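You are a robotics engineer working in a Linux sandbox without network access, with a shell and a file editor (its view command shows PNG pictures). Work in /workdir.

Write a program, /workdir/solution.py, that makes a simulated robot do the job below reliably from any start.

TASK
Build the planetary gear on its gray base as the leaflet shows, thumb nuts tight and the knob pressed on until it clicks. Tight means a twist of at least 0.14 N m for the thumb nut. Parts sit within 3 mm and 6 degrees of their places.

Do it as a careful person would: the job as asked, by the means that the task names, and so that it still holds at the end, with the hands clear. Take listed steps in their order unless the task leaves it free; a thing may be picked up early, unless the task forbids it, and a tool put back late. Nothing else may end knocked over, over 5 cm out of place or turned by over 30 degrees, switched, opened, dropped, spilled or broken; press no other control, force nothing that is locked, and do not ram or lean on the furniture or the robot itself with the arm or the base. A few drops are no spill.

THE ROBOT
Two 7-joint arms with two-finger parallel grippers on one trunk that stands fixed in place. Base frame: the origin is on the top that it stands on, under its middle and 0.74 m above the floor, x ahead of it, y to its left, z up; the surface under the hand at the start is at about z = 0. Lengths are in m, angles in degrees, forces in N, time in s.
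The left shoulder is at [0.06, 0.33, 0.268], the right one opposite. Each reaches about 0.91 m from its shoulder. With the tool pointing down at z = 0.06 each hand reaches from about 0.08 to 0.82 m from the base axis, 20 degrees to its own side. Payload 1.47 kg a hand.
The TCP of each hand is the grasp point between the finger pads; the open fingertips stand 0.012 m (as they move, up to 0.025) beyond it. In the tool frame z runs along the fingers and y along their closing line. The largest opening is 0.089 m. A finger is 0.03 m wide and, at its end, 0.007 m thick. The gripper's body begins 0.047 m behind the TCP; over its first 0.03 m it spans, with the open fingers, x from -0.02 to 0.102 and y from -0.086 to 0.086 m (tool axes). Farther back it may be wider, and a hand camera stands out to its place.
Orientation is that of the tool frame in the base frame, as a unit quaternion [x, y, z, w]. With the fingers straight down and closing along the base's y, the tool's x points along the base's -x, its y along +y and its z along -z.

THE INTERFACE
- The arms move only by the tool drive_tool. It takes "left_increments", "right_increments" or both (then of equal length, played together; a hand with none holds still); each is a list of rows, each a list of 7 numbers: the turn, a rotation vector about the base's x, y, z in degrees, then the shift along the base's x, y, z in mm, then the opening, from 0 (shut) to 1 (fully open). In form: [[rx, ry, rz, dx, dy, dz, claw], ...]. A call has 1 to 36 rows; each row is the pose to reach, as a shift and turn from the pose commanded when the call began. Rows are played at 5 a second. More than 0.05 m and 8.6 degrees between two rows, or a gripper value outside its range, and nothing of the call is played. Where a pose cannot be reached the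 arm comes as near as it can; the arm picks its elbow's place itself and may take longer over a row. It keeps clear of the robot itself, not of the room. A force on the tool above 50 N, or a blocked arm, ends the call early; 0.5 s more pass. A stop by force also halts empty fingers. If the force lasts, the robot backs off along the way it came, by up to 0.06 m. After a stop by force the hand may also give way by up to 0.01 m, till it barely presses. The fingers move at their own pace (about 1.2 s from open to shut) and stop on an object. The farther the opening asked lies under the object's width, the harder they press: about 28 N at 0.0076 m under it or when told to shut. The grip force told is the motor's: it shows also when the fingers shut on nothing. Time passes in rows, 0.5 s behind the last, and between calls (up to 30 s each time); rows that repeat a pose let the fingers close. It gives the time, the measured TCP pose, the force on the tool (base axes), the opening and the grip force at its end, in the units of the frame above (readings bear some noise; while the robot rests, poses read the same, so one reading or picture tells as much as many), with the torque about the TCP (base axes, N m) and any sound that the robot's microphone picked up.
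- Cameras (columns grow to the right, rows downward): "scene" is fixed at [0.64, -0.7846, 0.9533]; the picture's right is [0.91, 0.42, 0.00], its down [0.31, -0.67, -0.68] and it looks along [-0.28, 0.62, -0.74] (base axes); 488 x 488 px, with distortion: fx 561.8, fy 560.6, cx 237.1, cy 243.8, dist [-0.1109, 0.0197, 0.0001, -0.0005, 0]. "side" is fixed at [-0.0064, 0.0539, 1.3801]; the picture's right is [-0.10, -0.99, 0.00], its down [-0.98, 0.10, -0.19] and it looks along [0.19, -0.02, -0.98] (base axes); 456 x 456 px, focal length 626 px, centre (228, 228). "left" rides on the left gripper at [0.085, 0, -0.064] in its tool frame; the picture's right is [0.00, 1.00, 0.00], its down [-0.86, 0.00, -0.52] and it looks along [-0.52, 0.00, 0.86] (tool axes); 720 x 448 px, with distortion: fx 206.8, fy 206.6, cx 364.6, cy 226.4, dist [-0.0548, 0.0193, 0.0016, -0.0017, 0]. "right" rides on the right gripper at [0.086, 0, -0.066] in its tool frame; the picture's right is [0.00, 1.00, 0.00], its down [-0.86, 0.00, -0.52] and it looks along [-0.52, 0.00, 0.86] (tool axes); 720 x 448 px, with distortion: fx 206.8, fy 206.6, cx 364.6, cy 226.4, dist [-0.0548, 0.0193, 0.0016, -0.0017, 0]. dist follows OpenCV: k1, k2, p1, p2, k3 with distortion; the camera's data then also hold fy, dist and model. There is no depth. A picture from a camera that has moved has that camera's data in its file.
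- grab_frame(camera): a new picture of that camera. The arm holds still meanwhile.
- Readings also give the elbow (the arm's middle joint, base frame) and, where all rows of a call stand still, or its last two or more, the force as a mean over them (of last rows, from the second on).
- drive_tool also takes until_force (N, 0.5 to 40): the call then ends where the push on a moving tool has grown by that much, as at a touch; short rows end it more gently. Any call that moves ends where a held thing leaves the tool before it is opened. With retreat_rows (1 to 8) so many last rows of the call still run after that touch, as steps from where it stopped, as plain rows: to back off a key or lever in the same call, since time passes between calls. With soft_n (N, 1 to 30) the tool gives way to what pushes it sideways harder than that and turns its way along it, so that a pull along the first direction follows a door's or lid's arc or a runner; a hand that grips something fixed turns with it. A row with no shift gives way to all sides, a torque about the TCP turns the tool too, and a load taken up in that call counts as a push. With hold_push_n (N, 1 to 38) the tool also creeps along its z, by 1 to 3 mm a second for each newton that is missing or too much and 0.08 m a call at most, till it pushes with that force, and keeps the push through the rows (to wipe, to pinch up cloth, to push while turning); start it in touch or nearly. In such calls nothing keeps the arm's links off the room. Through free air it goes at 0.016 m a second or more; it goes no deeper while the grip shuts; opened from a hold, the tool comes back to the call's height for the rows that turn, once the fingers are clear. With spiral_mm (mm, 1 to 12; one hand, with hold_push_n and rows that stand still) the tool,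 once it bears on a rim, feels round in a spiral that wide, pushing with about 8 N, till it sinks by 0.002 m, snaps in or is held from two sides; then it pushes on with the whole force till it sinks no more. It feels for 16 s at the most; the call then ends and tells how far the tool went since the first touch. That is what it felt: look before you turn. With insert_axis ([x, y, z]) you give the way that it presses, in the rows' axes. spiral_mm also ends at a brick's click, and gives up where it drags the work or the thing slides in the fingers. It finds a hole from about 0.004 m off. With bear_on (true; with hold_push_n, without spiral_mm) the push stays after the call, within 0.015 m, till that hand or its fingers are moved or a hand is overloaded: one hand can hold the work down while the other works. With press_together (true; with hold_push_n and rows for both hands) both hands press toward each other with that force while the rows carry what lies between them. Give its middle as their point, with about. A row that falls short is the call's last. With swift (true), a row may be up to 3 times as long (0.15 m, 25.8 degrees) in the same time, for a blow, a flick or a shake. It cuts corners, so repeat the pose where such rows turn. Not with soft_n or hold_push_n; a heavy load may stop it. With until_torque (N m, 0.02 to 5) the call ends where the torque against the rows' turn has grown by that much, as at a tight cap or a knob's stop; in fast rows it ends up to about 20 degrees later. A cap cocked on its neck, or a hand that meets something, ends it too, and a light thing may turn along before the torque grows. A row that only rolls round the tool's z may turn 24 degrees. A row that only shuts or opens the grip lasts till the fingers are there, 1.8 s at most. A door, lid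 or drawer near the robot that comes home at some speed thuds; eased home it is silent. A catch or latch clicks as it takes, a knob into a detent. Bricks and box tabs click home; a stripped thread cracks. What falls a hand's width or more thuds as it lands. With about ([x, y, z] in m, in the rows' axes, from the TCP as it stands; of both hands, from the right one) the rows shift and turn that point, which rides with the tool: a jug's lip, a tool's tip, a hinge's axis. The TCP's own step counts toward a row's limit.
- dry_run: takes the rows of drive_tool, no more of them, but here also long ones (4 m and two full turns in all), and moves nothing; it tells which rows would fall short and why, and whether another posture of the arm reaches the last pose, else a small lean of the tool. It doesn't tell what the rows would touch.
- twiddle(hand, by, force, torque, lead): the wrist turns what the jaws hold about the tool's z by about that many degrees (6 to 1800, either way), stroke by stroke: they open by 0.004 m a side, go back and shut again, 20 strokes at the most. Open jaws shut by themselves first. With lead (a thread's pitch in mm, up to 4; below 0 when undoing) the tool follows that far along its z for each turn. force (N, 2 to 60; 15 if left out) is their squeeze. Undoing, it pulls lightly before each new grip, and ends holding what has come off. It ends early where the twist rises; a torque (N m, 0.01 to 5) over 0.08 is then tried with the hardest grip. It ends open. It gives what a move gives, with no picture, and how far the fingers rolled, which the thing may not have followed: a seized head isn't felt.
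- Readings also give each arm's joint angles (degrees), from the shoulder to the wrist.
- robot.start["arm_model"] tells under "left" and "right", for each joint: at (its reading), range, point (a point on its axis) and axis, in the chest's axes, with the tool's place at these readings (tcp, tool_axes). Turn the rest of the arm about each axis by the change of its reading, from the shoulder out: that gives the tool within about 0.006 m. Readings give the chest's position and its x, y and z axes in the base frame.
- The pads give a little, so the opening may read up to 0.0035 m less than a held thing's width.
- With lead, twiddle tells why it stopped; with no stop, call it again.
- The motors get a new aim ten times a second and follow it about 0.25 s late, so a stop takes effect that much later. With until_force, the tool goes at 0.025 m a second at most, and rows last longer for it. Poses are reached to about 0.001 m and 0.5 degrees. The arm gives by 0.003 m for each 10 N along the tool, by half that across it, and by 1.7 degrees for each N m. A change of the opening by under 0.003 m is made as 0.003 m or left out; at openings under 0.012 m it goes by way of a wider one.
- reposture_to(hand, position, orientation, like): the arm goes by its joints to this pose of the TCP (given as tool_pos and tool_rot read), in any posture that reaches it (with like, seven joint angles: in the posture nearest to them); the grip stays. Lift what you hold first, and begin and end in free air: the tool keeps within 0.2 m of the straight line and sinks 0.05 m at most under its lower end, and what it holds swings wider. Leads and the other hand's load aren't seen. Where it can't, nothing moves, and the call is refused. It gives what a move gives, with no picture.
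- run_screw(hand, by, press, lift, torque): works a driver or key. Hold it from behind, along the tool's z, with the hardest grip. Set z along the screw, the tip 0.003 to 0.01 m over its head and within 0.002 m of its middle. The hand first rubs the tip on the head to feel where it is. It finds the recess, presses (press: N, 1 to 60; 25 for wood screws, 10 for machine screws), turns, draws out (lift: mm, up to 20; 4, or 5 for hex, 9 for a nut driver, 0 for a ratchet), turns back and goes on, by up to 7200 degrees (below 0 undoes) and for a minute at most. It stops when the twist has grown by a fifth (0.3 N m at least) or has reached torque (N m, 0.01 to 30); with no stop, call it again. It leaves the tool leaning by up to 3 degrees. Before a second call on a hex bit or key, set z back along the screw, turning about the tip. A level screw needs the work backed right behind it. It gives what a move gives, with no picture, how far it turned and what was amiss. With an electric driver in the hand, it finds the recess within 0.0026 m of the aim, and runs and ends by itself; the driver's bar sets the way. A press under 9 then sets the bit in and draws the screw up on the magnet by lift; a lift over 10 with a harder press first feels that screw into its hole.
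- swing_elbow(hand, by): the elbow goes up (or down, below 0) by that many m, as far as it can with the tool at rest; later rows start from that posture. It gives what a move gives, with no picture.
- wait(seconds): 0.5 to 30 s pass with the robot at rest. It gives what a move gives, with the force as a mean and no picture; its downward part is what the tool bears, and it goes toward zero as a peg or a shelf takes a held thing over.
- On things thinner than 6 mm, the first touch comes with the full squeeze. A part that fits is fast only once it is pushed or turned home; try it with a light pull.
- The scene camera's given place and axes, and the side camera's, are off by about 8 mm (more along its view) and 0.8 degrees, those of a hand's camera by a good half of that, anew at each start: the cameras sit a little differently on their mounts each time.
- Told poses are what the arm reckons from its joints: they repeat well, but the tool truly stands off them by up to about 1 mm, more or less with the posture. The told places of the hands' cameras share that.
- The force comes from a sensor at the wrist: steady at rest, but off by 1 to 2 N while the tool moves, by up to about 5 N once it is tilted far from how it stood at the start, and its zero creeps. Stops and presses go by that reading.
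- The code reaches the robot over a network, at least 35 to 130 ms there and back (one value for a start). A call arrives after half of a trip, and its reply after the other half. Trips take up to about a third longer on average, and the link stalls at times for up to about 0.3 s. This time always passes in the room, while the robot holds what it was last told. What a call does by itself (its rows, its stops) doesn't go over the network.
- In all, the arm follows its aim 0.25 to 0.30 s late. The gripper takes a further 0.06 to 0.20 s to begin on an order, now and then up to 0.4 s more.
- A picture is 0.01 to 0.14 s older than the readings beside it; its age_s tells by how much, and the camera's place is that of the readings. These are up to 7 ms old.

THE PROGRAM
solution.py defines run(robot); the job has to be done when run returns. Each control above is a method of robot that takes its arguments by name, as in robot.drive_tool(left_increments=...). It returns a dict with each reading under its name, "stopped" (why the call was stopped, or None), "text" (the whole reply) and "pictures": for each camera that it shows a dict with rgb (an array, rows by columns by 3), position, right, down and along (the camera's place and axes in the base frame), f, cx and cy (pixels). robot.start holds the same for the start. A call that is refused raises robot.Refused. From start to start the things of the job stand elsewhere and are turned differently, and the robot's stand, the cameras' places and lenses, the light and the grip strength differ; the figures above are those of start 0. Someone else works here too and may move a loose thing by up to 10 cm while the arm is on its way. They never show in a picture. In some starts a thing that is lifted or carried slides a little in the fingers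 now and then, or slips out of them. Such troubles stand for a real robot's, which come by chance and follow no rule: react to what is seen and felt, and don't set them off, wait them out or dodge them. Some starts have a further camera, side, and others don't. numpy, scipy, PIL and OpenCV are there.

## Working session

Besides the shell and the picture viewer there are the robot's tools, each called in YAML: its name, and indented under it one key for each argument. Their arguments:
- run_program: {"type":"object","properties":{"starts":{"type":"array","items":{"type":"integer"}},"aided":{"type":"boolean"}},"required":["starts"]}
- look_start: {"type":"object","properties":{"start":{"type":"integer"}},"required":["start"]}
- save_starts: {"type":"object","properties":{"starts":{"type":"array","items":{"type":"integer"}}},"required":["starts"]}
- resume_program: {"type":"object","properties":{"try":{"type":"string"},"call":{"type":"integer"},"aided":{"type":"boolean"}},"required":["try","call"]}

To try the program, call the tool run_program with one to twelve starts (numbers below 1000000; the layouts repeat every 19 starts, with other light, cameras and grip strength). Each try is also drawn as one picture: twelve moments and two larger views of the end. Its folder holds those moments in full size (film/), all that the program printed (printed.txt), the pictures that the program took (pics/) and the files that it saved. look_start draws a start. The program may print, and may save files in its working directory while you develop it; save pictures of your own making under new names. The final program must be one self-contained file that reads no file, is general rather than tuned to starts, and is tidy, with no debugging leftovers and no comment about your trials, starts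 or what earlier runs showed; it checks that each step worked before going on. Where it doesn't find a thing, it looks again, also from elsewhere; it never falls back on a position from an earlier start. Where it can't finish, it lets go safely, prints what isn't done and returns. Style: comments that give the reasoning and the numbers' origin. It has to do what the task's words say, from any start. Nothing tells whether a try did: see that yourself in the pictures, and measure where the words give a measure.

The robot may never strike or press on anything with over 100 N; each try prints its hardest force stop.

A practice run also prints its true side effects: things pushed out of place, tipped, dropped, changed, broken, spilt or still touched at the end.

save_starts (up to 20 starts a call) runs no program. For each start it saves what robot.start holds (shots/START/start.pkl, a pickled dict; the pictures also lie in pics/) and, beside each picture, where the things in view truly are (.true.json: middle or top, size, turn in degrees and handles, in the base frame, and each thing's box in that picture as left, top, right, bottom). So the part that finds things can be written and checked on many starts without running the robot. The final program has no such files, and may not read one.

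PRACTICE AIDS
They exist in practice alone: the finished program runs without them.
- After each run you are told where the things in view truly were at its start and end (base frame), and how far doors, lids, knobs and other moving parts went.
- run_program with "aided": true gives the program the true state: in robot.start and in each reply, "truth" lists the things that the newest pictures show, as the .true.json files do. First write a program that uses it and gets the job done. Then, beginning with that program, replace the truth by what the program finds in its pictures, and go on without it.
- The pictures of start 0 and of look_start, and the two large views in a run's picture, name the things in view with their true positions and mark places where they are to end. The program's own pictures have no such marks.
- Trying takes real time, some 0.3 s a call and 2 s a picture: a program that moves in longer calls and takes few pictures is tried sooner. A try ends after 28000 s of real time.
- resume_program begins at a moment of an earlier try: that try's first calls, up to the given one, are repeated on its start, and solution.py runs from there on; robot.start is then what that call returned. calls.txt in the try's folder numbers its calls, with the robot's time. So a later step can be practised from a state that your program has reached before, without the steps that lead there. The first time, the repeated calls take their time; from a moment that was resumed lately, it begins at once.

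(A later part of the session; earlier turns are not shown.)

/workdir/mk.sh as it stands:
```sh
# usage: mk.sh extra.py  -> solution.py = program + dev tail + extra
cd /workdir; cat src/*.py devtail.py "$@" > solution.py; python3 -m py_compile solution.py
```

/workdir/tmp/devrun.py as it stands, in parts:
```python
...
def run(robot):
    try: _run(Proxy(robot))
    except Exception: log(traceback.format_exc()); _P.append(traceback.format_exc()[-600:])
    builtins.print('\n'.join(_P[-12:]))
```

run_program:
  starts: [0,4,8,11]
  aided: true

```text
start 0: the program crashed; ended at 8 s after 1 calls; force stops 0; side effects: none; picture: runs/024_start0/film.png
truly, at the start (base frame, m): ball bearing middle [0.327, -0.037, 0.006], turned -159.0 degrees; planet pin middle [0.391, -0.07, 0.029], turned -95.0 degrees; flanged bushing middle [0.247, -0.046, 0.01], turned -73.0 degrees; planet gear middle [0.144, -0.233, 0.01], turned -151.0 degrees; tall spacer middle [0.325, -0.09, 0.013], turned -128.0 degrees; planet pin middle [0.387, -0.11, 0.029], turned -95.0 degrees; flanged bushing middle [0.241, -0.26, 0.01], turned -6.0 degrees; planet gear middle [0.46, 0.027, 0.01], turned -9.0 degrees; tall spacer middle [0.524, -0.059, 0.013], turned 57.0 degrees; planet pin middle [0.384, -0.15, 0.029], turned -95.0 degrees; flanged bushing middle [0.477, -0.206, 0.01], turned 61.0 degrees; planet gear middle [0.232, -0.109, 0.01], turned -101.0 degrees; tall spacer middle [0.138, -0.043, 0.013], turned 138.0 degrees; sun gear middle [0.169, 0.007, 0.032], turned 80.0 degrees; ring gear middle [0.247, 0.267, 0.009], turned -85.0 degrees; carrier plate middle [0.434, 0.373, 0.009], turned -30.0 degrees
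truly, at the end (base frame, m): ball bearing middle [0.327, -0.037, 0.006], turned -159.0 degrees; planet pin middle [0.391, -0.07, 0.029], turned -95.0 degrees; flanged bushing middle [0.247, -0.046, 0.01], turned -73.0 degrees; planet gear middle [0.144, -0.233, 0.01], turned -151.0 degrees; tall spacer middle [0.325, -0.09, 0.013], turned -128.0 degrees; planet pin middle [0.387, -0.11, 0.029], turned -95.0 degrees; flanged bushing middle [0.241, -0.26, 0.01], turned -6.0 degrees; planet gear middle [0.46, 0.027, 0.01], turned -9.0 degrees; tall spacer middle [0.524, -0.059, 0.013], turned 57.0 degrees; planet pin middle [0.384, -0.15, 0.029], turned -95.0 degrees; flanged bushing middle [0.477, -0.206, 0.01], turned 61.0 degrees; planet gear middle [0.232, -0.109, 0.01], turned -101.0 degrees; tall spacer middle [0.138, -0.043, 0.013], turned 138.0 degrees; sun gear middle [0.169, 0.007, 0.032], turned 80.0 degrees; ring gear middle [0.247, 0.267, 0.009], turned -85.0 degrees; carrier plate middle [0.434, 0.373, 0.009], turned -30.0 degrees
over(arm, self.base + polar(out, yaw), z, yaw))
                 ~~~~~~~~~~^^^^^^^^^^^^^^^^^^^^^^^^^^^^^^^^^^^^^^^^^^
  File "solution.py", line 769, in hover
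    if self.go(arm, pos, tool(yaw + change)):
       ~~~~~~~^^^^^^^^^^^^^^^^^^^^^^^^^^^^^^
  File "solution.py", line 740, in go
    self.park(other)
    ~~~~~~~~~^^^^^^^
  File "solution.py", line 763, in park
    arm.parked = self.swing(arm, pos, tool(arm.bearing(pos) - 25 * arm.sign))
                 ~~~~~~~~~~^^^^^^^^^^^^^^^^^^^^^^^^^^^^^^^^^^^^^^^^^^^^^^^^^^
  File "solution.py", line 754, in swing
    return [arm.travel(*stop) for stop in stops][-1]
            ~~~~~~~~~~^^^^^^^
  File "solution.py", line 205, in travel
    reply = self.robot.reposture_to(hand=self.side, position=[*map(float, pos)],
                                    orientation=[*map(float, rot.as_quat())], like=[*map(float, joints)])
  File "solution.py", line 1184, in call
    log('%4d %s %s %.0f' % (s.n, name[:4], d[0], r['t']), _f(r[d + '_tool_pos']), 'y%.1f' % wrap(bearing_of(R.apply([0, 1, 0])) - 90), 'F' + _f(r[d + '_ft_force'], 1), 'T' + _f(r[d + '_ft_torque'], 1, 2), 'g%.1f' % (r[d + '_finger_gap'] * 1000), o or '', ('STOP ' + r['stopped'].split('): ')[-1][:50]) if r['stopped'] else '', ex or '')
    ~~~^^^^^^^^^^^^^^^^^^^^^^^^^^^^^^^^^^^^^^^^^^^^^^^^^^^^^^^^^^^^^^^^^^^^^^^^^^^^^^^^^^^^^^^^^^^^^^^^^^^^^^^^^^^^^^^^^^^^^^^^^^^^^^^^^^^^^^^^^^^^^^^^^^^^^^^^^^^^^^^^^^^^^^^^^^^^^^^^^^^^^^^^^^^^^^^^^^^^^^^^^^^^^^^^^^^^^^^^^^^^^^^^^^^^^^^^^^^^^^^^^^^^^^^^^^^^^^^^^^^^^^^^^^^^^^^^^^^^^^^^^^^^^^^^^^^^^^^^^^^^^^^^^^^^^^^^^^^^^^^^^^^^^^^^^
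  File "solution.py", line 1165, in log
    def log(*a): print(*a, file=_LOG, flush=True)
                 ~~~~~^^^^^^^^^^^^^^^^^^^^^^^^^^^
TypeError: print() got an unexpected keyword argument 'file'

During handling of the above exception, another exception occurred:

Traceback (most recent call last):
  File "solution.py", line 1219, in run
    except Exception: log(traceback.format_exc()); _P.append(traceback.format_exc()[-600:])
                      ~~~^^^^^^^^^^^^^^^^^^^^^^^^
  File "solution.py", line 1165, in log
    def log(*a): print(*a, file=_LOG, flush=True)
                 ~~~~~^^^^^^^^^^^^^^^^^^^^^^^^^^^
TypeError: print() got an unexpected keyword argument 'file'

start 4: the program crashed; ended at 8 s after 1 calls; force stops 0; side effects: none; picture: runs/024_start4/film.png
truly, at the start (base frame, m): ball bearing middle [0.462, -0.005, 0.006], turned 108.0 degrees; planet pin middle [0.405, -0.007, 0.029], turned -110.0 degrees; flanged bushing middle [0.188, 0.063, 0.01], turned 124.0 degrees; planet gear middle [0.152, 0.172, 0.01], turned -22.0 degrees; tall spacer middle [0.322, -0.265, 0.013], turned -12.0 degrees; planet pin middle [0.391, -0.045, 0.029], turned -110.0 degrees; flanged bushing middle [0.374, -0.287, 0.01], turned -87.0 degrees; planet gear middle [0.35, -0.205, 0.01], turned 109.0 degrees; tall spacer middle [0.542, -0.205, 0.013], turned -91.0 degrees; planet pin middle [0.378, -0.082, 0.029], turned -110.0 degrees; flanged bushing middle [0.537, 0.189, 0.01], turned 156.0 degrees; planet gear middle [0.255, -0.076, 0.01], turned 56.0 degrees; tall spacer middle [0.237, 0.011, 0.013], turned 156.0 degrees; sun gear middle [0.109, 0.096, 0.032], turned -148.0 degrees; ring gear middle [0.338, 0.363, 0.009],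 turned 163.0 degrees; carrier plate middle [0.493, 0.381, 0.009], turned -106.0 degrees
truly, at the end (base frame, m): ball bearing middle [0.462, -0.005, 0.006], turned 108.0 degrees; planet pin middle [0.405, -0.007, 0.029], turned -110.0 degrees; flanged bushing middle [0.188, 0.063, 0.01], turned 124.0 degrees; planet gear middle [0.152, 0.172, 0.01], turned -22.0 degrees; tall spacer middle [0.322, -0.265, 0.013], turned -12.0 degrees; planet pin middle [0.391, -0.045, 0.029], turned -110.0 degrees; flanged bushing middle [0.374, -0.287, 0.01], turned -87.0 degrees; planet gear middle [0.35, -0.205, 0.01], turned 109.0 degrees; tall spacer middle [0.542, -0.205, 0.013], turned -91.0 degrees; planet pin middle [0.378, -0.082, 0.029], turned -110.0 degrees; flanged bushing middle [0.537, 0.189, 0.01], turned 156.0 degrees; planet gear middle [0.255, -0.076, 0.01], turned 56.0 degrees; tall spacer middle [0.237, 0.011, 0.013], turned 156.0 degrees; sun gear middle [0.109, 0.096, 0.032], turned -148.0 degrees; ring gear middle [0.338, 0.363, 0.009], turned 163.0 degrees; carrier plate middle [0.493, 0.381, 0.009], turned -106.0 degrees
over(arm, self.base + polar(out, yaw), z, yaw))
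                 ~~~~~~~~~~^^^^^^^^^^^^^^^^^^^^^^^^^^^^^^^^^^^^^^^^^^
  File "solution.py", line 769, in hover
    if self.go(arm, pos, tool(yaw + change)):
       ~~~~~~~^^^^^^^^^^^^^^^^^^^^^^^^^^^^^^
  File "solution.py", line 740, in go
    self.park(other)
    ~~~~~~~~~^^^^^^^
  File "solution.py", line 763, in park
    arm.parked = self.swing(arm, pos, tool(arm.bearing(pos) - 25 * arm.sign))
                 ~~~~~~~~~~^^^^^^^^^^^^^^^^^^^^^^^^^^^^^^^^^^^^^^^^^^^^^^^^^^
  File "solution.py", line 754, in swing
    return [arm.travel(*stop) for stop in stops][-1]
            ~~~~~~~~~~^^^^^^^
  File "solution.py", line 205, in travel
    reply = self.robot.reposture_to(hand=self.side, position=[*map(float, pos)],
                                    orientation=[*map(float, rot.as_quat())], like=[*map(float, joints)])
  File "solution.py", line 1184, in call
    log('%4d %s %s %.0f' % (s.n, name[:4], d[0], r['t']), _f(r[d + '_tool_pos']), 'y%.1f' % wrap(bearing_of(R.apply([0, 1, 0])) - 90), 'F' + _f(r[d + '_ft_force'], 1), 'T' + _f(r[d + '_ft_torque'], 1, 2), 'g%.1f' % (r[d + '_finger_gap'] * 1000), o or '', ('STOP ' + r['stopped'].split('): ')[-1][:50]) if r['stopped'] else '', ex or '')
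    ~~~^^^^^^^^^^^^^^^^^^^^^^^^^^^^^^^^^^^^^^^^^^^^^^^^^^^^^^^^^^^^^^^^^^^^^^^^^^^^^^^^^^^^^^^^^^^^^^^^^^^^^^^^^^^^^^^^^^^^^^^^^^^^^^^^^^^^^^^^^^^^^^^^^^^^^^^^^^^^^^^^^^^^^^^^^^^^^^^^^^^^^^^^^^^^^^^^^^^^^^^^^^^^^^^^^^^^^^^^^^^^^^^^^^^^^^^^^^^^^^^^^^^^^^^^^^^^^^^^^^^^^^^^^^^^^^^^^^^^^^^^^^^^^^^^^^^^^^^^^^^^^^^^^^^^^^^^^^^^^^^^^^^^^^^^^
  File "solution.py", line 1165, in log
    def log(*a): print(*a, file=_LOG, flush=True)
                 ~~~~~^^^^^^^^^^^^^^^^^^^^^^^^^^^
TypeError: print() got an unexpected keyword argument 'file'

During handling of the above exception, another exception occurred:

Traceback (most recent call last):
  File "solution.py", line 1219, in run
    except Exception: log(traceback.format_exc()); _P.append(traceback.format_exc()[-600:])
                      ~~~^^^^^^^^^^^^^^^^^^^^^^^^
  File "solution.py", line 1165, in log
    def log(*a): print(*a, file=_LOG, flush=True)
                 ~~~~~^^^^^^^^^^^^^^^^^^^^^^^^^^^
TypeError: print() got an unexpected keyword argument 'file'

start 8: the program crashed; ended at 8 s after 1 calls; force stops 0; side effects: none; picture: runs/024_start8/film.png
truly, at the start (base frame, m): ball bearing middle [0.535, -0.263, 0.006], turned -120.0 degrees; planet pin middle [0.326, -0.082, 0.029], turned -79.0 degrees; flanged bushing middle [0.068, -0.119, 0.01], turned 24.0 degrees; planet gear middle [0.183, 0.183, 0.01], turned -71.0 degrees; tall spacer middle [0.141, -0.207, 0.013], turned -14.0 degrees; planet pin middle [0.334, -0.121, 0.029], turned -79.0 degrees; flanged bushing middle [0.507, -0.022, 0.01], turned -45.0 degrees; planet gear middle [0.398, -0.282, 0.01], turned 131.0 degrees; tall spacer middle [0.174, -0.274, 0.013], turned 23.0 degrees; planet pin middle [0.341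, -0.16, 0.029], turned -79.0 degrees; flanged bushing middle [0.095, -0.04, 0.01], turned -11.0 degrees; planet gear middle [0.085, 0.074, 0.01], turned 121.0 degrees; tall spacer middle [0.456, 0.097, 0.013], turned -81.0 degrees; sun gear middle [0.233, -0.186, 0.032], turned -1.0 degrees; ring gear middle [0.266, 0.377, 0.009], turned -126.0 degrees; carrier plate middle [0.463, 0.388, 0.009], turned -154.0 degrees
truly, at the end (base frame, m): ball bearing middle [0.535, -0.263, 0.006], turned -120.0 degrees; planet pin middle [0.326, -0.082, 0.029], turned -79.0 degrees; flanged bushing middle [0.068, -0.119, 0.01], turned 24.0 degrees; planet gear middle [0.183, 0.183, 0.01], turned -71.0 degrees; tall spacer middle [0.141, -0.207, 0.013], turned -14.0 degrees; planet pin middle [0.334, -0.121, 0.029], turned -79.0 degrees; flanged bushing middle [0.507, -0.022, 0.01], turned -45.0 degrees; planet gear middle [0.398, -0.282, 0.01], turned 131.0 degrees; tall spacer middle [0.174, -0.274, 0.013], turned 23.0 degrees; planet pin middle [0.341, -0.16, 0.029], turned -79.0 degrees; flanged bushing middle [0.095, -0.04, 0.01], turned -11.0 degrees; planet gear middle [0.085, 0.074, 0.01], turned 121.0 degrees; tall spacer middle [0.456, 0.097, 0.013], turned -81.0 degrees; sun gear middle [0.233, -0.186, 0.032], turned -1.0 degrees; ring gear middle [0.266, 0.377, 0.009], turned -126.0 degrees; carrier plate middle [0.463, 0.388, 0.009], turned -154.0 degrees
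over(arm, self.base + polar(out, yaw), z, yaw))
                 ~~~~~~~~~~^^^^^^^^^^^^^^^^^^^^^^^^^^^^^^^^^^^^^^^^^^
  File "solution.py", line 769, in hover
    if self.go(arm, pos, tool(yaw + change)):
       ~~~~~~~^^^^^^^^^^^^^^^^^^^^^^^^^^^^^^
  File "solution.py", line 740, in go
    self.park(other)
    ~~~~~~~~~^^^^^^^
  File "solution.py", line 763, in park
    arm.parked = self.swing(arm, pos, tool(arm.bearing(pos) - 25 * arm.sign))
                 ~~~~~~~~~~^^^^^^^^^^^^^^^^^^^^^^^^^^^^^^^^^^^^^^^^^^^^^^^^^^
  File "solution.py", line 754, in swing
    return [arm.travel(*stop) for stop in stops][-1]
            ~~~~~~~~~~^^^^^^^
  File "solution.py", line 205, in travel
    reply = self.robot.reposture_to(hand=self.side, position=[*map(float, pos)],
                                    orientation=[*map(float, rot.as_quat())], like=[*map(float, joints)])
  File "solution.py", line 1184, in call
    log('%4d %s %s %.0f' % (s.n, name[:4], d[0], r['t']), _f(r[d + '_tool_pos']), 'y%.1f' % wrap(bearing_of(R.apply([0, 1, 0])) - 90), 'F' + _f(r[d + '_ft_force'], 1), 'T' + _f(r[d + '_ft_torque'], 1, 2), 'g%.1f' % (r[d + '_finger_gap'] * 1000), o or '', ('STOP ' + r['stopped'].split('): ')[-1][:50]) if r['stopped'] else '', ex or '')
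    ~~~^^^^^^^^^^^^^^^^^^^^^^^^^^^^^^^^^^^^^^^^^^^^^^^^^^^^^^^^^^^^^^^^^^^^^^^^^^^^^^^^^^^^^^^^^^^^^^^^^^^^^^^^^^^^^^^^^^^^^^^^^^^^^^^^^^^^^^^^^^^^^^^^^^^^^^^^^^^^^^^^^^^^^^^^^^^^^^^^^^^^^^^^^^^^^^^^^^^^^^^^^^^^^^^^^^^^^^^^^^^^^^^^^^^^^^^^^^^^^^^^^^^^^^^^^^^^^^^^^^^^^^^^^^^^^^^^^^^^^^^^^^^^^^^^^^^^^^^^^^^^^^^^^^^^^^^^^^^^^^^^^^^^^^^^^
  File "solution.py", line 1165, in log
    def log(*a): print(*a, file=_LOG, flush=True)
                 ~~~~~^^^^^^^^^^^^^^^^^^^^^^^^^^^
TypeError: print() got an unexpected keyword argument 'file'

During handling of the above exception, another exception occurred:

Traceback (most recent call last):
  File "solution.py", line 1219, in run
    except Exception: log(traceback.format_exc()); _P.append(traceback.format_exc()[-600:])
                      ~~~^^^^^^^^^^^^^^^^^^^^^^^^
  File "solution.py", line 1165, in log
    def log(*a): print(*a, file=_LOG, flush=True)
                 ~~~~~^^^^^^^^^^^^^^^^^^^^^^^^^^^
TypeError: print() got an unexpected keyword argument 'file'

start 11: the program crashed; ended at 8 s after 1 calls; force stops 0; side effects: none; picture: runs/024_start11/film.png
truly, at the start (base frame, m): ball bearing middle [0.521, -0.15, 0.006], turned 134.0 degrees; planet pin middle [0.393, 0.02, 0.029], turned -86.0 degrees; flanged bushing middle [0.53, -0.004, 0.01], turned 89.0 degrees; planet gear middle [0.305, -0.081, 0.01], turned 88.0 degrees; tall spacer middle [0.324, 0.032, 0.013], turned -160.0 degrees; planet pin middle [0.396, -0.02, 0.029], turned -86.0 degrees; flanged bushing middle [0.542, 0.152, 0.01], turned 11.0 degrees; planet gear middle [0.468, -0.054, 0.01], turned -71.0 degrees; tall spacer middle [0.306, -0.168, 0.013], turned 69.0 degrees; planet pin middle [0.399, -0.06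, 0.029], turned -86.0 degrees; flanged bushing middle [0.111, -0.087, 0.01], turned 7.0 degrees; planet gear middle [0.178, 0.125, 0.01], turned 149.0 degrees; tall spacer middle [0.174, -0.155, 0.013], turned 127.0 degrees; sun gear middle [0.218, -0.037, 0.032], turned -172.0 degrees; ring gear middle [0.184, 0.464, 0.009], turned -96.0 degrees; carrier plate middle [0.378, 0.466, 0.009], turned -104.0 degrees
truly, at the end (base frame, m): ball bearing middle [0.521, -0.15, 0.006], turned 134.0 degrees; planet pin middle [0.393, 0.02, 0.029], turned -86.0 degrees; flanged bushing middle [0.53, -0.004, 0.01], turned 89.0 degrees; planet gear middle [0.305, -0.081, 0.01], turned 88.0 degrees; tall spacer middle [0.324, 0.032, 0.013], turned -160.0 degrees; planet pin middle [0.396, -0.02, 0.029], turned -86.0 degrees; flanged bushing middle [0.542, 0.152, 0.01], turned 11.0 degrees; planet gear middle [0.468, -0.054, 0.01], turned -71.0 degrees; tall spacer middle [0.306, -0.168, 0.013], turned 69.0 degrees; planet pin middle [0.399, -0.06, 0.029], turned -86.0 degrees; flanged bushing middle [0.111, -0.087, 0.01], turned 7.0 degrees; planet gear middle [0.178, 0.125, 0.01], turned 149.0 degrees; tall spacer middle [0.174, -0.155, 0.013], turned 127.0 degrees; sun gear middle [0.218, -0.037, 0.032], turned -172.0 degrees; ring gear middle [0.184, 0.464, 0.009], turned -96.0 degrees; carrier plate middle [0.378, 0.466, 0.009], turned -104.0 degrees
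over(arm, self.base + polar(out, yaw), z, yaw))
                 ~~~~~~~~~~^^^^^^^^^^^^^^^^^^^^^^^^^^^^^^^^^^^^^^^^^^
  File "solution.py", line 769, in hover
    if self.go(arm, pos, tool(yaw + change)):
       ~~~~~~~^^^^^^^^^^^^^^^^^^^^^^^^^^^^^^
  File "solution.py", line 740, in go
    self.park(other)
    ~~~~~~~~~^^^^^^^
  File "solution.py", line 763, in park
    arm.parked = self.swing(arm, pos, tool(arm.bearing(pos) - 25 * arm.sign))
                 ~~~~~~~~~~^^^^^^^^^^^^^^^^^^^^^^^^^^^^^^^^^^^^^^^^^^^^^^^^^^
  File "solution.py", line 754, in swing
    return [arm.travel(*stop) for stop in stops][-1]
            ~~~~~~~~~~^^^^^^^
  File "solution.py", line 205, in travel
    reply = self.robot.reposture_to(hand=self.side, position=[*map(float, pos)],
                                    orientation=[*map(float, rot.as_quat())], like=[*map(float, joints)])
  File "solution.py", line 1184, in call
    log('%4d %s %s %.0f' % (s.n, name[:4], d[0], r['t']), _f(r[d + '_tool_pos']), 'y%.1f' % wrap(bearing_of(R.apply([0, 1, 0])) - 90), 'F' + _f(r[d + '_ft_force'], 1), 'T' + _f(r[d + '_ft_torque'], 1, 2), 'g%.1f' % (r[d + '_finger_gap'] * 1000), o or '', ('STOP ' + r['stopped'].split('): ')[-1][:50]) if r['stopped'] else '', ex or '')
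    ~~~^^^^^^^^^^^^^^^^^^^^^^^^^^^^^^^^^^^^^^^^^^^^^^^^^^^^^^^^^^^^^^^^^^^^^^^^^^^^^^^^^^^^^^^^^^^^^^^^^^^^^^^^^^^^^^^^^^^^^^^^^^^^^^^^^^^^^^^^^^^^^^^^^^^^^^^^^^^^^^^^^^^^^^^^^^^^^^^^^^^^^^^^^^^^^^^^^^^^^^^^^^^^^^^^^^^^^^^^^^^^^^^^^^^^^^^^^^^^^^^^^^^^^^^^^^^^^^^^^^^^^^^^^^^^^^^^^^^^^^^^^^^^^^^^^^^^^^^^^^^^^^^^^^^^^^^^^^^^^^^^^^^^^^^^^
  File "solution.py", line 1165, in log
    def log(*a): print(*a, file=_LOG, flush=True)
                 ~~~~~^^^^^^^^^^^^^^^^^^^^^^^^^^^
TypeError: print() got an unexpected keyword argument 'file'

During handling of the above exception, another exception occurred:

Traceback (most recent call last):
  File "solution.py", line 1219, in run
    except Exception: log(traceback.format_exc()); _P.append(traceback.format_exc()[-600:])
                      ~~~^^^^^^^^^^^^^^^^^^^^^^^^
  File "solution.py", line 1165, in log
    def log(*a): print(*a, file=_LOG, flush=True)
                 ~~~~~^^^^^^^^^^^^^^^^^^^^^^^^^^^
TypeError: print() got an unexpected keyword argument 'file'
```

```bash
cd /workdir; sed -i "s/^def log(\*a): print(\*a, file=_LOG, flush=True)/def log(*a): _LOG.write(' '.join(map(str, a)) + '\\\\n'); _LOG.flush()/" devtail.py; grep -n "def log" devtail.py; sed -i "s/_P.append(traceback.format_exc()\[-600:\])/_P.append(traceback.format_exc()[-150:])/; s/_P\[-12:\]/_P[-6:]/" tmp/devrun.py; sh mk.sh tmp/devrun.py; python3 -m pyflakes solution.py 2>&1 | head
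```

```text
4:def log(*a): _LOG.write(' '.join(map(str, a)) + '\n'); _LOG.flush()
python3.13: No module named pyflakes
```

run_program:
  starts: [11]
  aided: true

```text
start 11: the program ran to its end; ended at 1035 s after 528 calls; force stops 0; side effects: none; picture: runs/025_start11/film.png
truly, at the start (base frame, m): ball bearing middle [0.521, -0.15, 0.006], turned 134.0 degrees; planet pin middle [0.393, 0.02, 0.029], turned -86.0 degrees; flanged bushing middle [0.53, -0.004, 0.01], turned 89.0 degrees; planet gear middle [0.305, -0.081, 0.01], turned 88.0 degrees; tall spacer middle [0.324, 0.032, 0.013], turned -160.0 degrees; planet pin middle [0.396, -0.02, 0.029], turned -86.0 degrees; flanged bushing middle [0.542, 0.152, 0.01], turned 11.0 degrees; planet gear middle [0.468, -0.054, 0.01], turned -71.0 degrees; tall spacer middle [0.306, -0.168, 0.013], turned 69.0 degrees; planet pin middle [0.399, -0.06, 0.029], turned -86.0 degrees; flanged bushing middle [0.111, -0.087, 0.01], turned 7.0 degrees; planet gear middle [0.178, 0.125, 0.01], turned 149.0 degrees; tall spacer middle [0.174, -0.155, 0.013], turned 127.0 degrees; sun gear middle [0.218, -0.037, 0.032], turned -172.0 degrees; ring gear middle [0.184, 0.464, 0.009], turned -96.0 degrees; carrier plate middle [0.378, 0.466, 0.009], turned -104.0 degrees
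truly, at the end (base frame, m): ball bearing middle [0.315, 0.18, 0.017], turned 165.0 degrees; planet pin middle [0.298, 0.151, 0.029], turned -94.0 degrees; flanged bushing middle [0.349, 0.18, 0.028], turned 96.0 degrees; planet gear middle [0.305, -0.081, 0.01], turned 88.0 degrees; tall spacer middle [0.324, 0.032, 0.013], turned -160.0 degrees; planet pin middle [0.298, 0.21, 0.029], turned -75.0 degrees; flanged bushing middle [0.298, 0.209, 0.028], turned 11.0 degrees; planet gear middle [0.468, -0.054, 0.01], turned -71.0 degrees; tall spacer middle [0.306, -0.168, 0.013], turned 69.0 degrees; planet pin middle [0.349, 0.18, 0.029], turned -42.0 degrees; flanged bushing middle [0.087, -0.1, 0.008], turned -97.0 degrees; planet gear middle [0.178, 0.125, 0.01], turned 149.0 degrees; tall spacer middle [0.174, -0.155, 0.013], turned 127.0 degrees; sun gear middle [0.218, -0.037, 0.032], turned -172.0 degrees; ring gear middle [0.184, 0.464, 0.009], turned -96.0 degrees; carrier plate middle [0.378, 0.466, 0.009], turned -104.0 degrees
bushing: no hand can get at it; trying again
bushing: no hand can get at it; trying again
bushing: none was found; trying again
bushing: none was found; trying again
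bushing: none was found; trying again
Stopped: a bushing could not be built in. Not done: bushing, planet gear, planet gear, planet gear, sun gear, ring gear, spacer, spacer, spacer, carrier, thumb nut, thumb nut, thumb nut, knob
```

```bash
cd /workdir; wc -l src/*.py; cat mk.sh; cat tmp/devrun.py; ls runs | tail -5; grep '^#' runs/025_start11/log.txt | cut -c1-220
```

```text
   50 src/a_head.py
  169 src/b_arm.py
  116 src/c_view.py
   95 src/d_base.py
  254 src/e_shape.py
  177 src/g_cell.py
  300 src/h_job.py
 1161 total
# usage: mk.sh extra.py  -> solution.py = program + dev tail + extra
cd /workdir; cat src/*.py devtail.py "$@" > solution.py; python3 -m py_compile solution.py
import builtins, traceback
def print(*a): log('##', *a); _P.append(' '.join(map(str, a)))
_P = []
_TN = {'bearing':'ball bearing','pin':'planet pin','bushing':'flanged bushing','planet gear':'planet gear','spacer':'tall spacer','sun gear':'sun gear','ring gear':'ring gear','carrier':'carrier plate','thumb nut':'thumb nut','knob':'hand knob'}
def _true(robot, thing):
    c = thing.pos + thing.rot.apply([0, 0, thing.shape.height / 2])
    T = [t for t in (robot.truth or []) if t['name'] == _TN[thing.shape.name]]
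    if not T: return ''
    t = min(T, key=lambda t: np.linalg.norm(t['centre'] - c))
    return np.array(t['centre']) - c, t['yaw'], t['tilt']
_inspect = Builder.inspect
def _insp(self, arm, held, when, *a):
    seen = _inspect(self, arm, held, when, *a); tr = _true(self.robot, held.out_of(arm.pos, arm.rot))
    mid = lambda t: t.pos + t.rot.apply([0, 0, t.shape.height / 2])
    log('#H', held.shape.name[:4], when, 'held', _f(held.pos), 'dbot', _f(seen.pos - held.pos), 'dmid', _f(mid(seen) - mid(held)), 'drot', _f((seen.rot * held.rot.inv()).as_rotvec(degrees=True), 1), 'm%.2f' % seen.merit,
        tr and 'TRUE %s yaw %.0f tilt %.0f' % (_f(arm.rot.inv().apply(tr[0])), wrap(tr[1] - held.out_of(arm.pos, arm.rot).yaw, held.shape.period), tr[2]))
    return seen
Builder.inspect = _insp
_check = Builder.check
def _chk(self, arm, shape, xy, *a):
    seen = _check(self, arm, shape, xy, *a); tr = _true(self.robot, self.built(arm)[-1])
    log('#C', shape.name[:4], 'dz %.1f' % ((seen.pos[2] - HANDLING[shape].seat) * 1000), 'yaw %.1f' % wrap(seen.yaw, shape.period), 'm%.2f' % seen.merit, tr and 'TRUE %s %.0f tilt %.0f' % (_f(tr[0]), wrap(tr[1], shape.period), tr[2]))
    return seen
Builder.check = _chk
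_fetch = Builder.fetch
def _ftc(self, shape, *a):
    log('#F', shape.name, ' '.join('%s%s%.0f' % (t.shape.name[:3], _f(t.pos[:2], 1000, 0), t.merit * 100) for t in self.things if t.shape is shape or not self.seated))
    return _fetch(self, shape, *a)
Builder.fetch = _ftc
_run = run
def run(robot):
    try: _run(Proxy(robot))
    except Exception: log(traceback.format_exc()); _P.append(traceback.format_exc()[-150:])
    builtins.print('\n'.join(_P[-6:]))
024_start0
024_start11
024_start4
024_start8
025_start11
#F bearing bus[112 -87]76 spa[175 -154]83 kno[160 -33]82 pla[469 -54]62 rac[399 -46]83 spa[307 -167]78 rin[185 464]58 pla[178 126]59 pla[305 -81]59 bea[521 -150]68 spa[325 32]80 car[383 464]61 thu[319 -21]62 thu[284 340]
#H bear closed held [10.9 -0.0 29.8] dbot [-0.6 -0.4 0.3] dmid [-0.8 -0.3 0.3] drot [0.3 2.5 -0.1] m0.52 TRUE [-0.5 -0.5 -0.5] yaw 134 tilt 0
#H bear lifted held [10.9 -0.0 29.8] dbot [-1.2 -0.5 2.0] dmid [-1.5 -0.5 2.0] drot [0.1 3.2 -0.0] m0.48 TRUE [0.2 -0.5 -0.5] yaw 134 tilt 0
#H bear over held [10.9 -0.0 29.8] dbot [-1.4 -0.1 0.4] dmid [-1.1 -0.1 0.4] drot [0.6 -3.7 0.3] m0.60 TRUE [-1.1 -0.6 0.5] yaw 135 tilt 0
#C bear dz -1.3 yaw 30.2 m0.79 TRUE [-0.6 0.4 0.0] 165 tilt 0
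#F pin pin[400 -61]0 pin[397 -21]0 pin[394 19]0
#H pin closed held [10.9 -0.0 57.6] dbot [0.2 -0.5 -0.3] dmid [0.1 -0.7 -0.3] drot [-0.5 0.2 0.1] m0.15 TRUE [-0.7 -0.5 -0.0] yaw 180 tilt 1
#H pin lifted held [10.9 -0.0 57.6] dbot [-0.8 -0.5 -0.4] dmid [-0.9 -0.4 -0.4] drot [0.3 0.2 -0.0] m0.38 TRUE [-1.1 -0.3 0.4] yaw 180 tilt 0
#H pin over held [10.9 -0.0 57.6] dbot [-0.2 0.5 0.1] dmid [-0.5 0.3 0.1] drot [-0.3 0.7 0.0] m0.48 TRUE [-0.5 0.2 -0.4] yaw 156 tilt 1
#C pin dz -0.7 yaw 164.9 m0.60 TRUE [-0.3 0.3 0.0] -39 tilt 0
#F pin pin[397 -21]0 pin[394 19]0
#H pin closed held [10.9 -0.0 56.9] dbot [0.1 -0.0 0.2] dmid [0.2 -0.1 0.2] drot [-0.3 -0.2 0.2] m0.24 TRUE [-0.7 -0.4 0.0] yaw 180 tilt 0
#H pin lifted held [10.9 -0.0 56.9] dbot [-0.0 -0.0 -1.7] dmid [0.0 -0.0 -1.7] drot [0.0 -0.1 0.0] m0.63 TRUE [-0.8 -0.9 0.0] yaw 180 tilt 0
#H pin over held [10.9 -0.0 56.9] dbot [-1.9 0.4 1.0] dmid [-1.5 0.5 1.0] drot [0.3 -1.0 0.0] m0.45 TRUE [-1.3 0.4 -0.2] yaw 179 tilt 0
#C pin dz -0.4 yaw 105.0 m0.50 TRUE [-0.6 1.2 0.0] -76 tilt 0
#F pin pin[394 19]0
#H pin closed held [10.6 -0.0 56.7] dbot [2.2 -0.1 -0.3] dmid [1.3 -0.1 -0.3] drot [0.0 2.2 -0.0] m0.25 TRUE [-0.2 -0.6 -0.0] yaw 180 tilt 0
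#H pin lifted held [10.6 -0.0 56.7] dbot [0.4 -0.3 0.3] dmid [0.0 -0.3 0.3] drot [0.1 0.9 -0.0] m0.33 TRUE [0.2 -0.8 0.3] yaw 179 tilt 0
#H pin over held [10.6 -0.0 56.7] dbot [0.2 -0.7 0.7] dmid [-0.0 -1.4 0.7] drot [-2.0 0.5 0.1] m0.38 TRUE [0.5 -0.5 -0.0] yaw 179 tilt 0
#C pin dz 0.0 yaw 90.0 m0.62 TRUE [-0.7 0.7 -0.0] -94 tilt 0
#F bushing bus[112 -87]76 bus[530 -4]69 bus[543 151]55
#H bush closed held [11.5 -0.0 34.5] dbot [0.3 -0.9 -0.3] dmid [0.7 -1.1 -0.3] drot [-1.0 -1.9 -0.2] m0.65 TRUE [0.6 -0.4 -0.0] yaw 11 tilt 0
## bushing: it slipped out of the fingers; trying again
#F bushing bus[530 -4]69 bus[543 151]55
#H bush closed held [11.0 -0.0 34.7] dbot [0.1 0.9 0.5] dmid [-0.2 0.9 0.5] drot [-0.0 1.9 0.0] m0.76 TRUE [0.6 -0.1 0.0] yaw 96 tilt 0
#H bush lifted held [11.0 -0.0 34.7] dbot [-0.3 0.9 0.9] dmid [-0.5 0.9 0.9] drot [0.1 1.5 -0.0] m0.75 TRUE [0.6 0.4 -0.6] yaw 96 tilt 0
#H bush over held [11.0 -0.0 34.7] dbot [-0.0 0.9 0.9] dmid [-0.4 0.8 0.9] drot [-0.1 1.9 0.0] m0.80 TRUE [0.7 0.0 0.3] yaw 96 tilt 0
#C bush dz -0.4 yaw -0.2 m0.55 TRUE [-0.3 0.3 -0.0] 96 tilt 0
#F bushing bus[542 151]68
#H bush closed held [11.2 -0.0 34.7] dbot [0.1 -0.8 0.0] dmid [0.2 -0.7 0.0] drot [0.1 -0.2 0.0] m0.73 TRUE [-0.4 -0.1 0.0] yaw 11 tilt 1
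#H bush lifted held [11.2 -0.0 34.7] dbot [-0.1 -0.8 0.8] dmid [-0.1 -0.9 0.8] drot [-0.7 -0.1 0.1] m0.67 TRUE [0.2 -0.2 -0.3] yaw 11 tilt 1
#H bush over held [11.2 -0.0 34.7] dbot [0.5 -0.9 0.4] dmid [0.7 -1.0 0.4] drot [-0.6 -1.0 0.1] m0.58 TRUE [0.3 0.1 0.1] yaw 11 tilt 1
#C bush dz 1.6 yaw -0.1 m0.54 TRUE [-0.6 0.2 -0.0] 11 tilt 0
#F bushing 
## bushing: none was found; trying again
#F bushing 
## bushing: none was found; trying again
#F bushing 
## bushing: none was found; trying again
#F bushing 
## bushing: none was found; trying again
#F bushing 
## bushing: none was found; trying again
#F bushing 
## bushing: no hand can get at it; trying again
#F bushing 
## bushing: none was found; trying again
#F bushing 
## bushing: no hand can get at it; trying again
#F bushing 
## bushing: no hand can get at it; trying again
#F bushing 
## bushing: none was found; trying again
#F bushing 
## bushing: none was found; trying again
#F bushing 
## bushing: none was found; trying again
## Stopped: a bushing could not be built in. Not done: bushing, planet gear, planet gear, planet gear, sun gear, ring gear, spacer, spacer, spacer, carrier, thumb nut, thumb nut, thumb nut, knob
```

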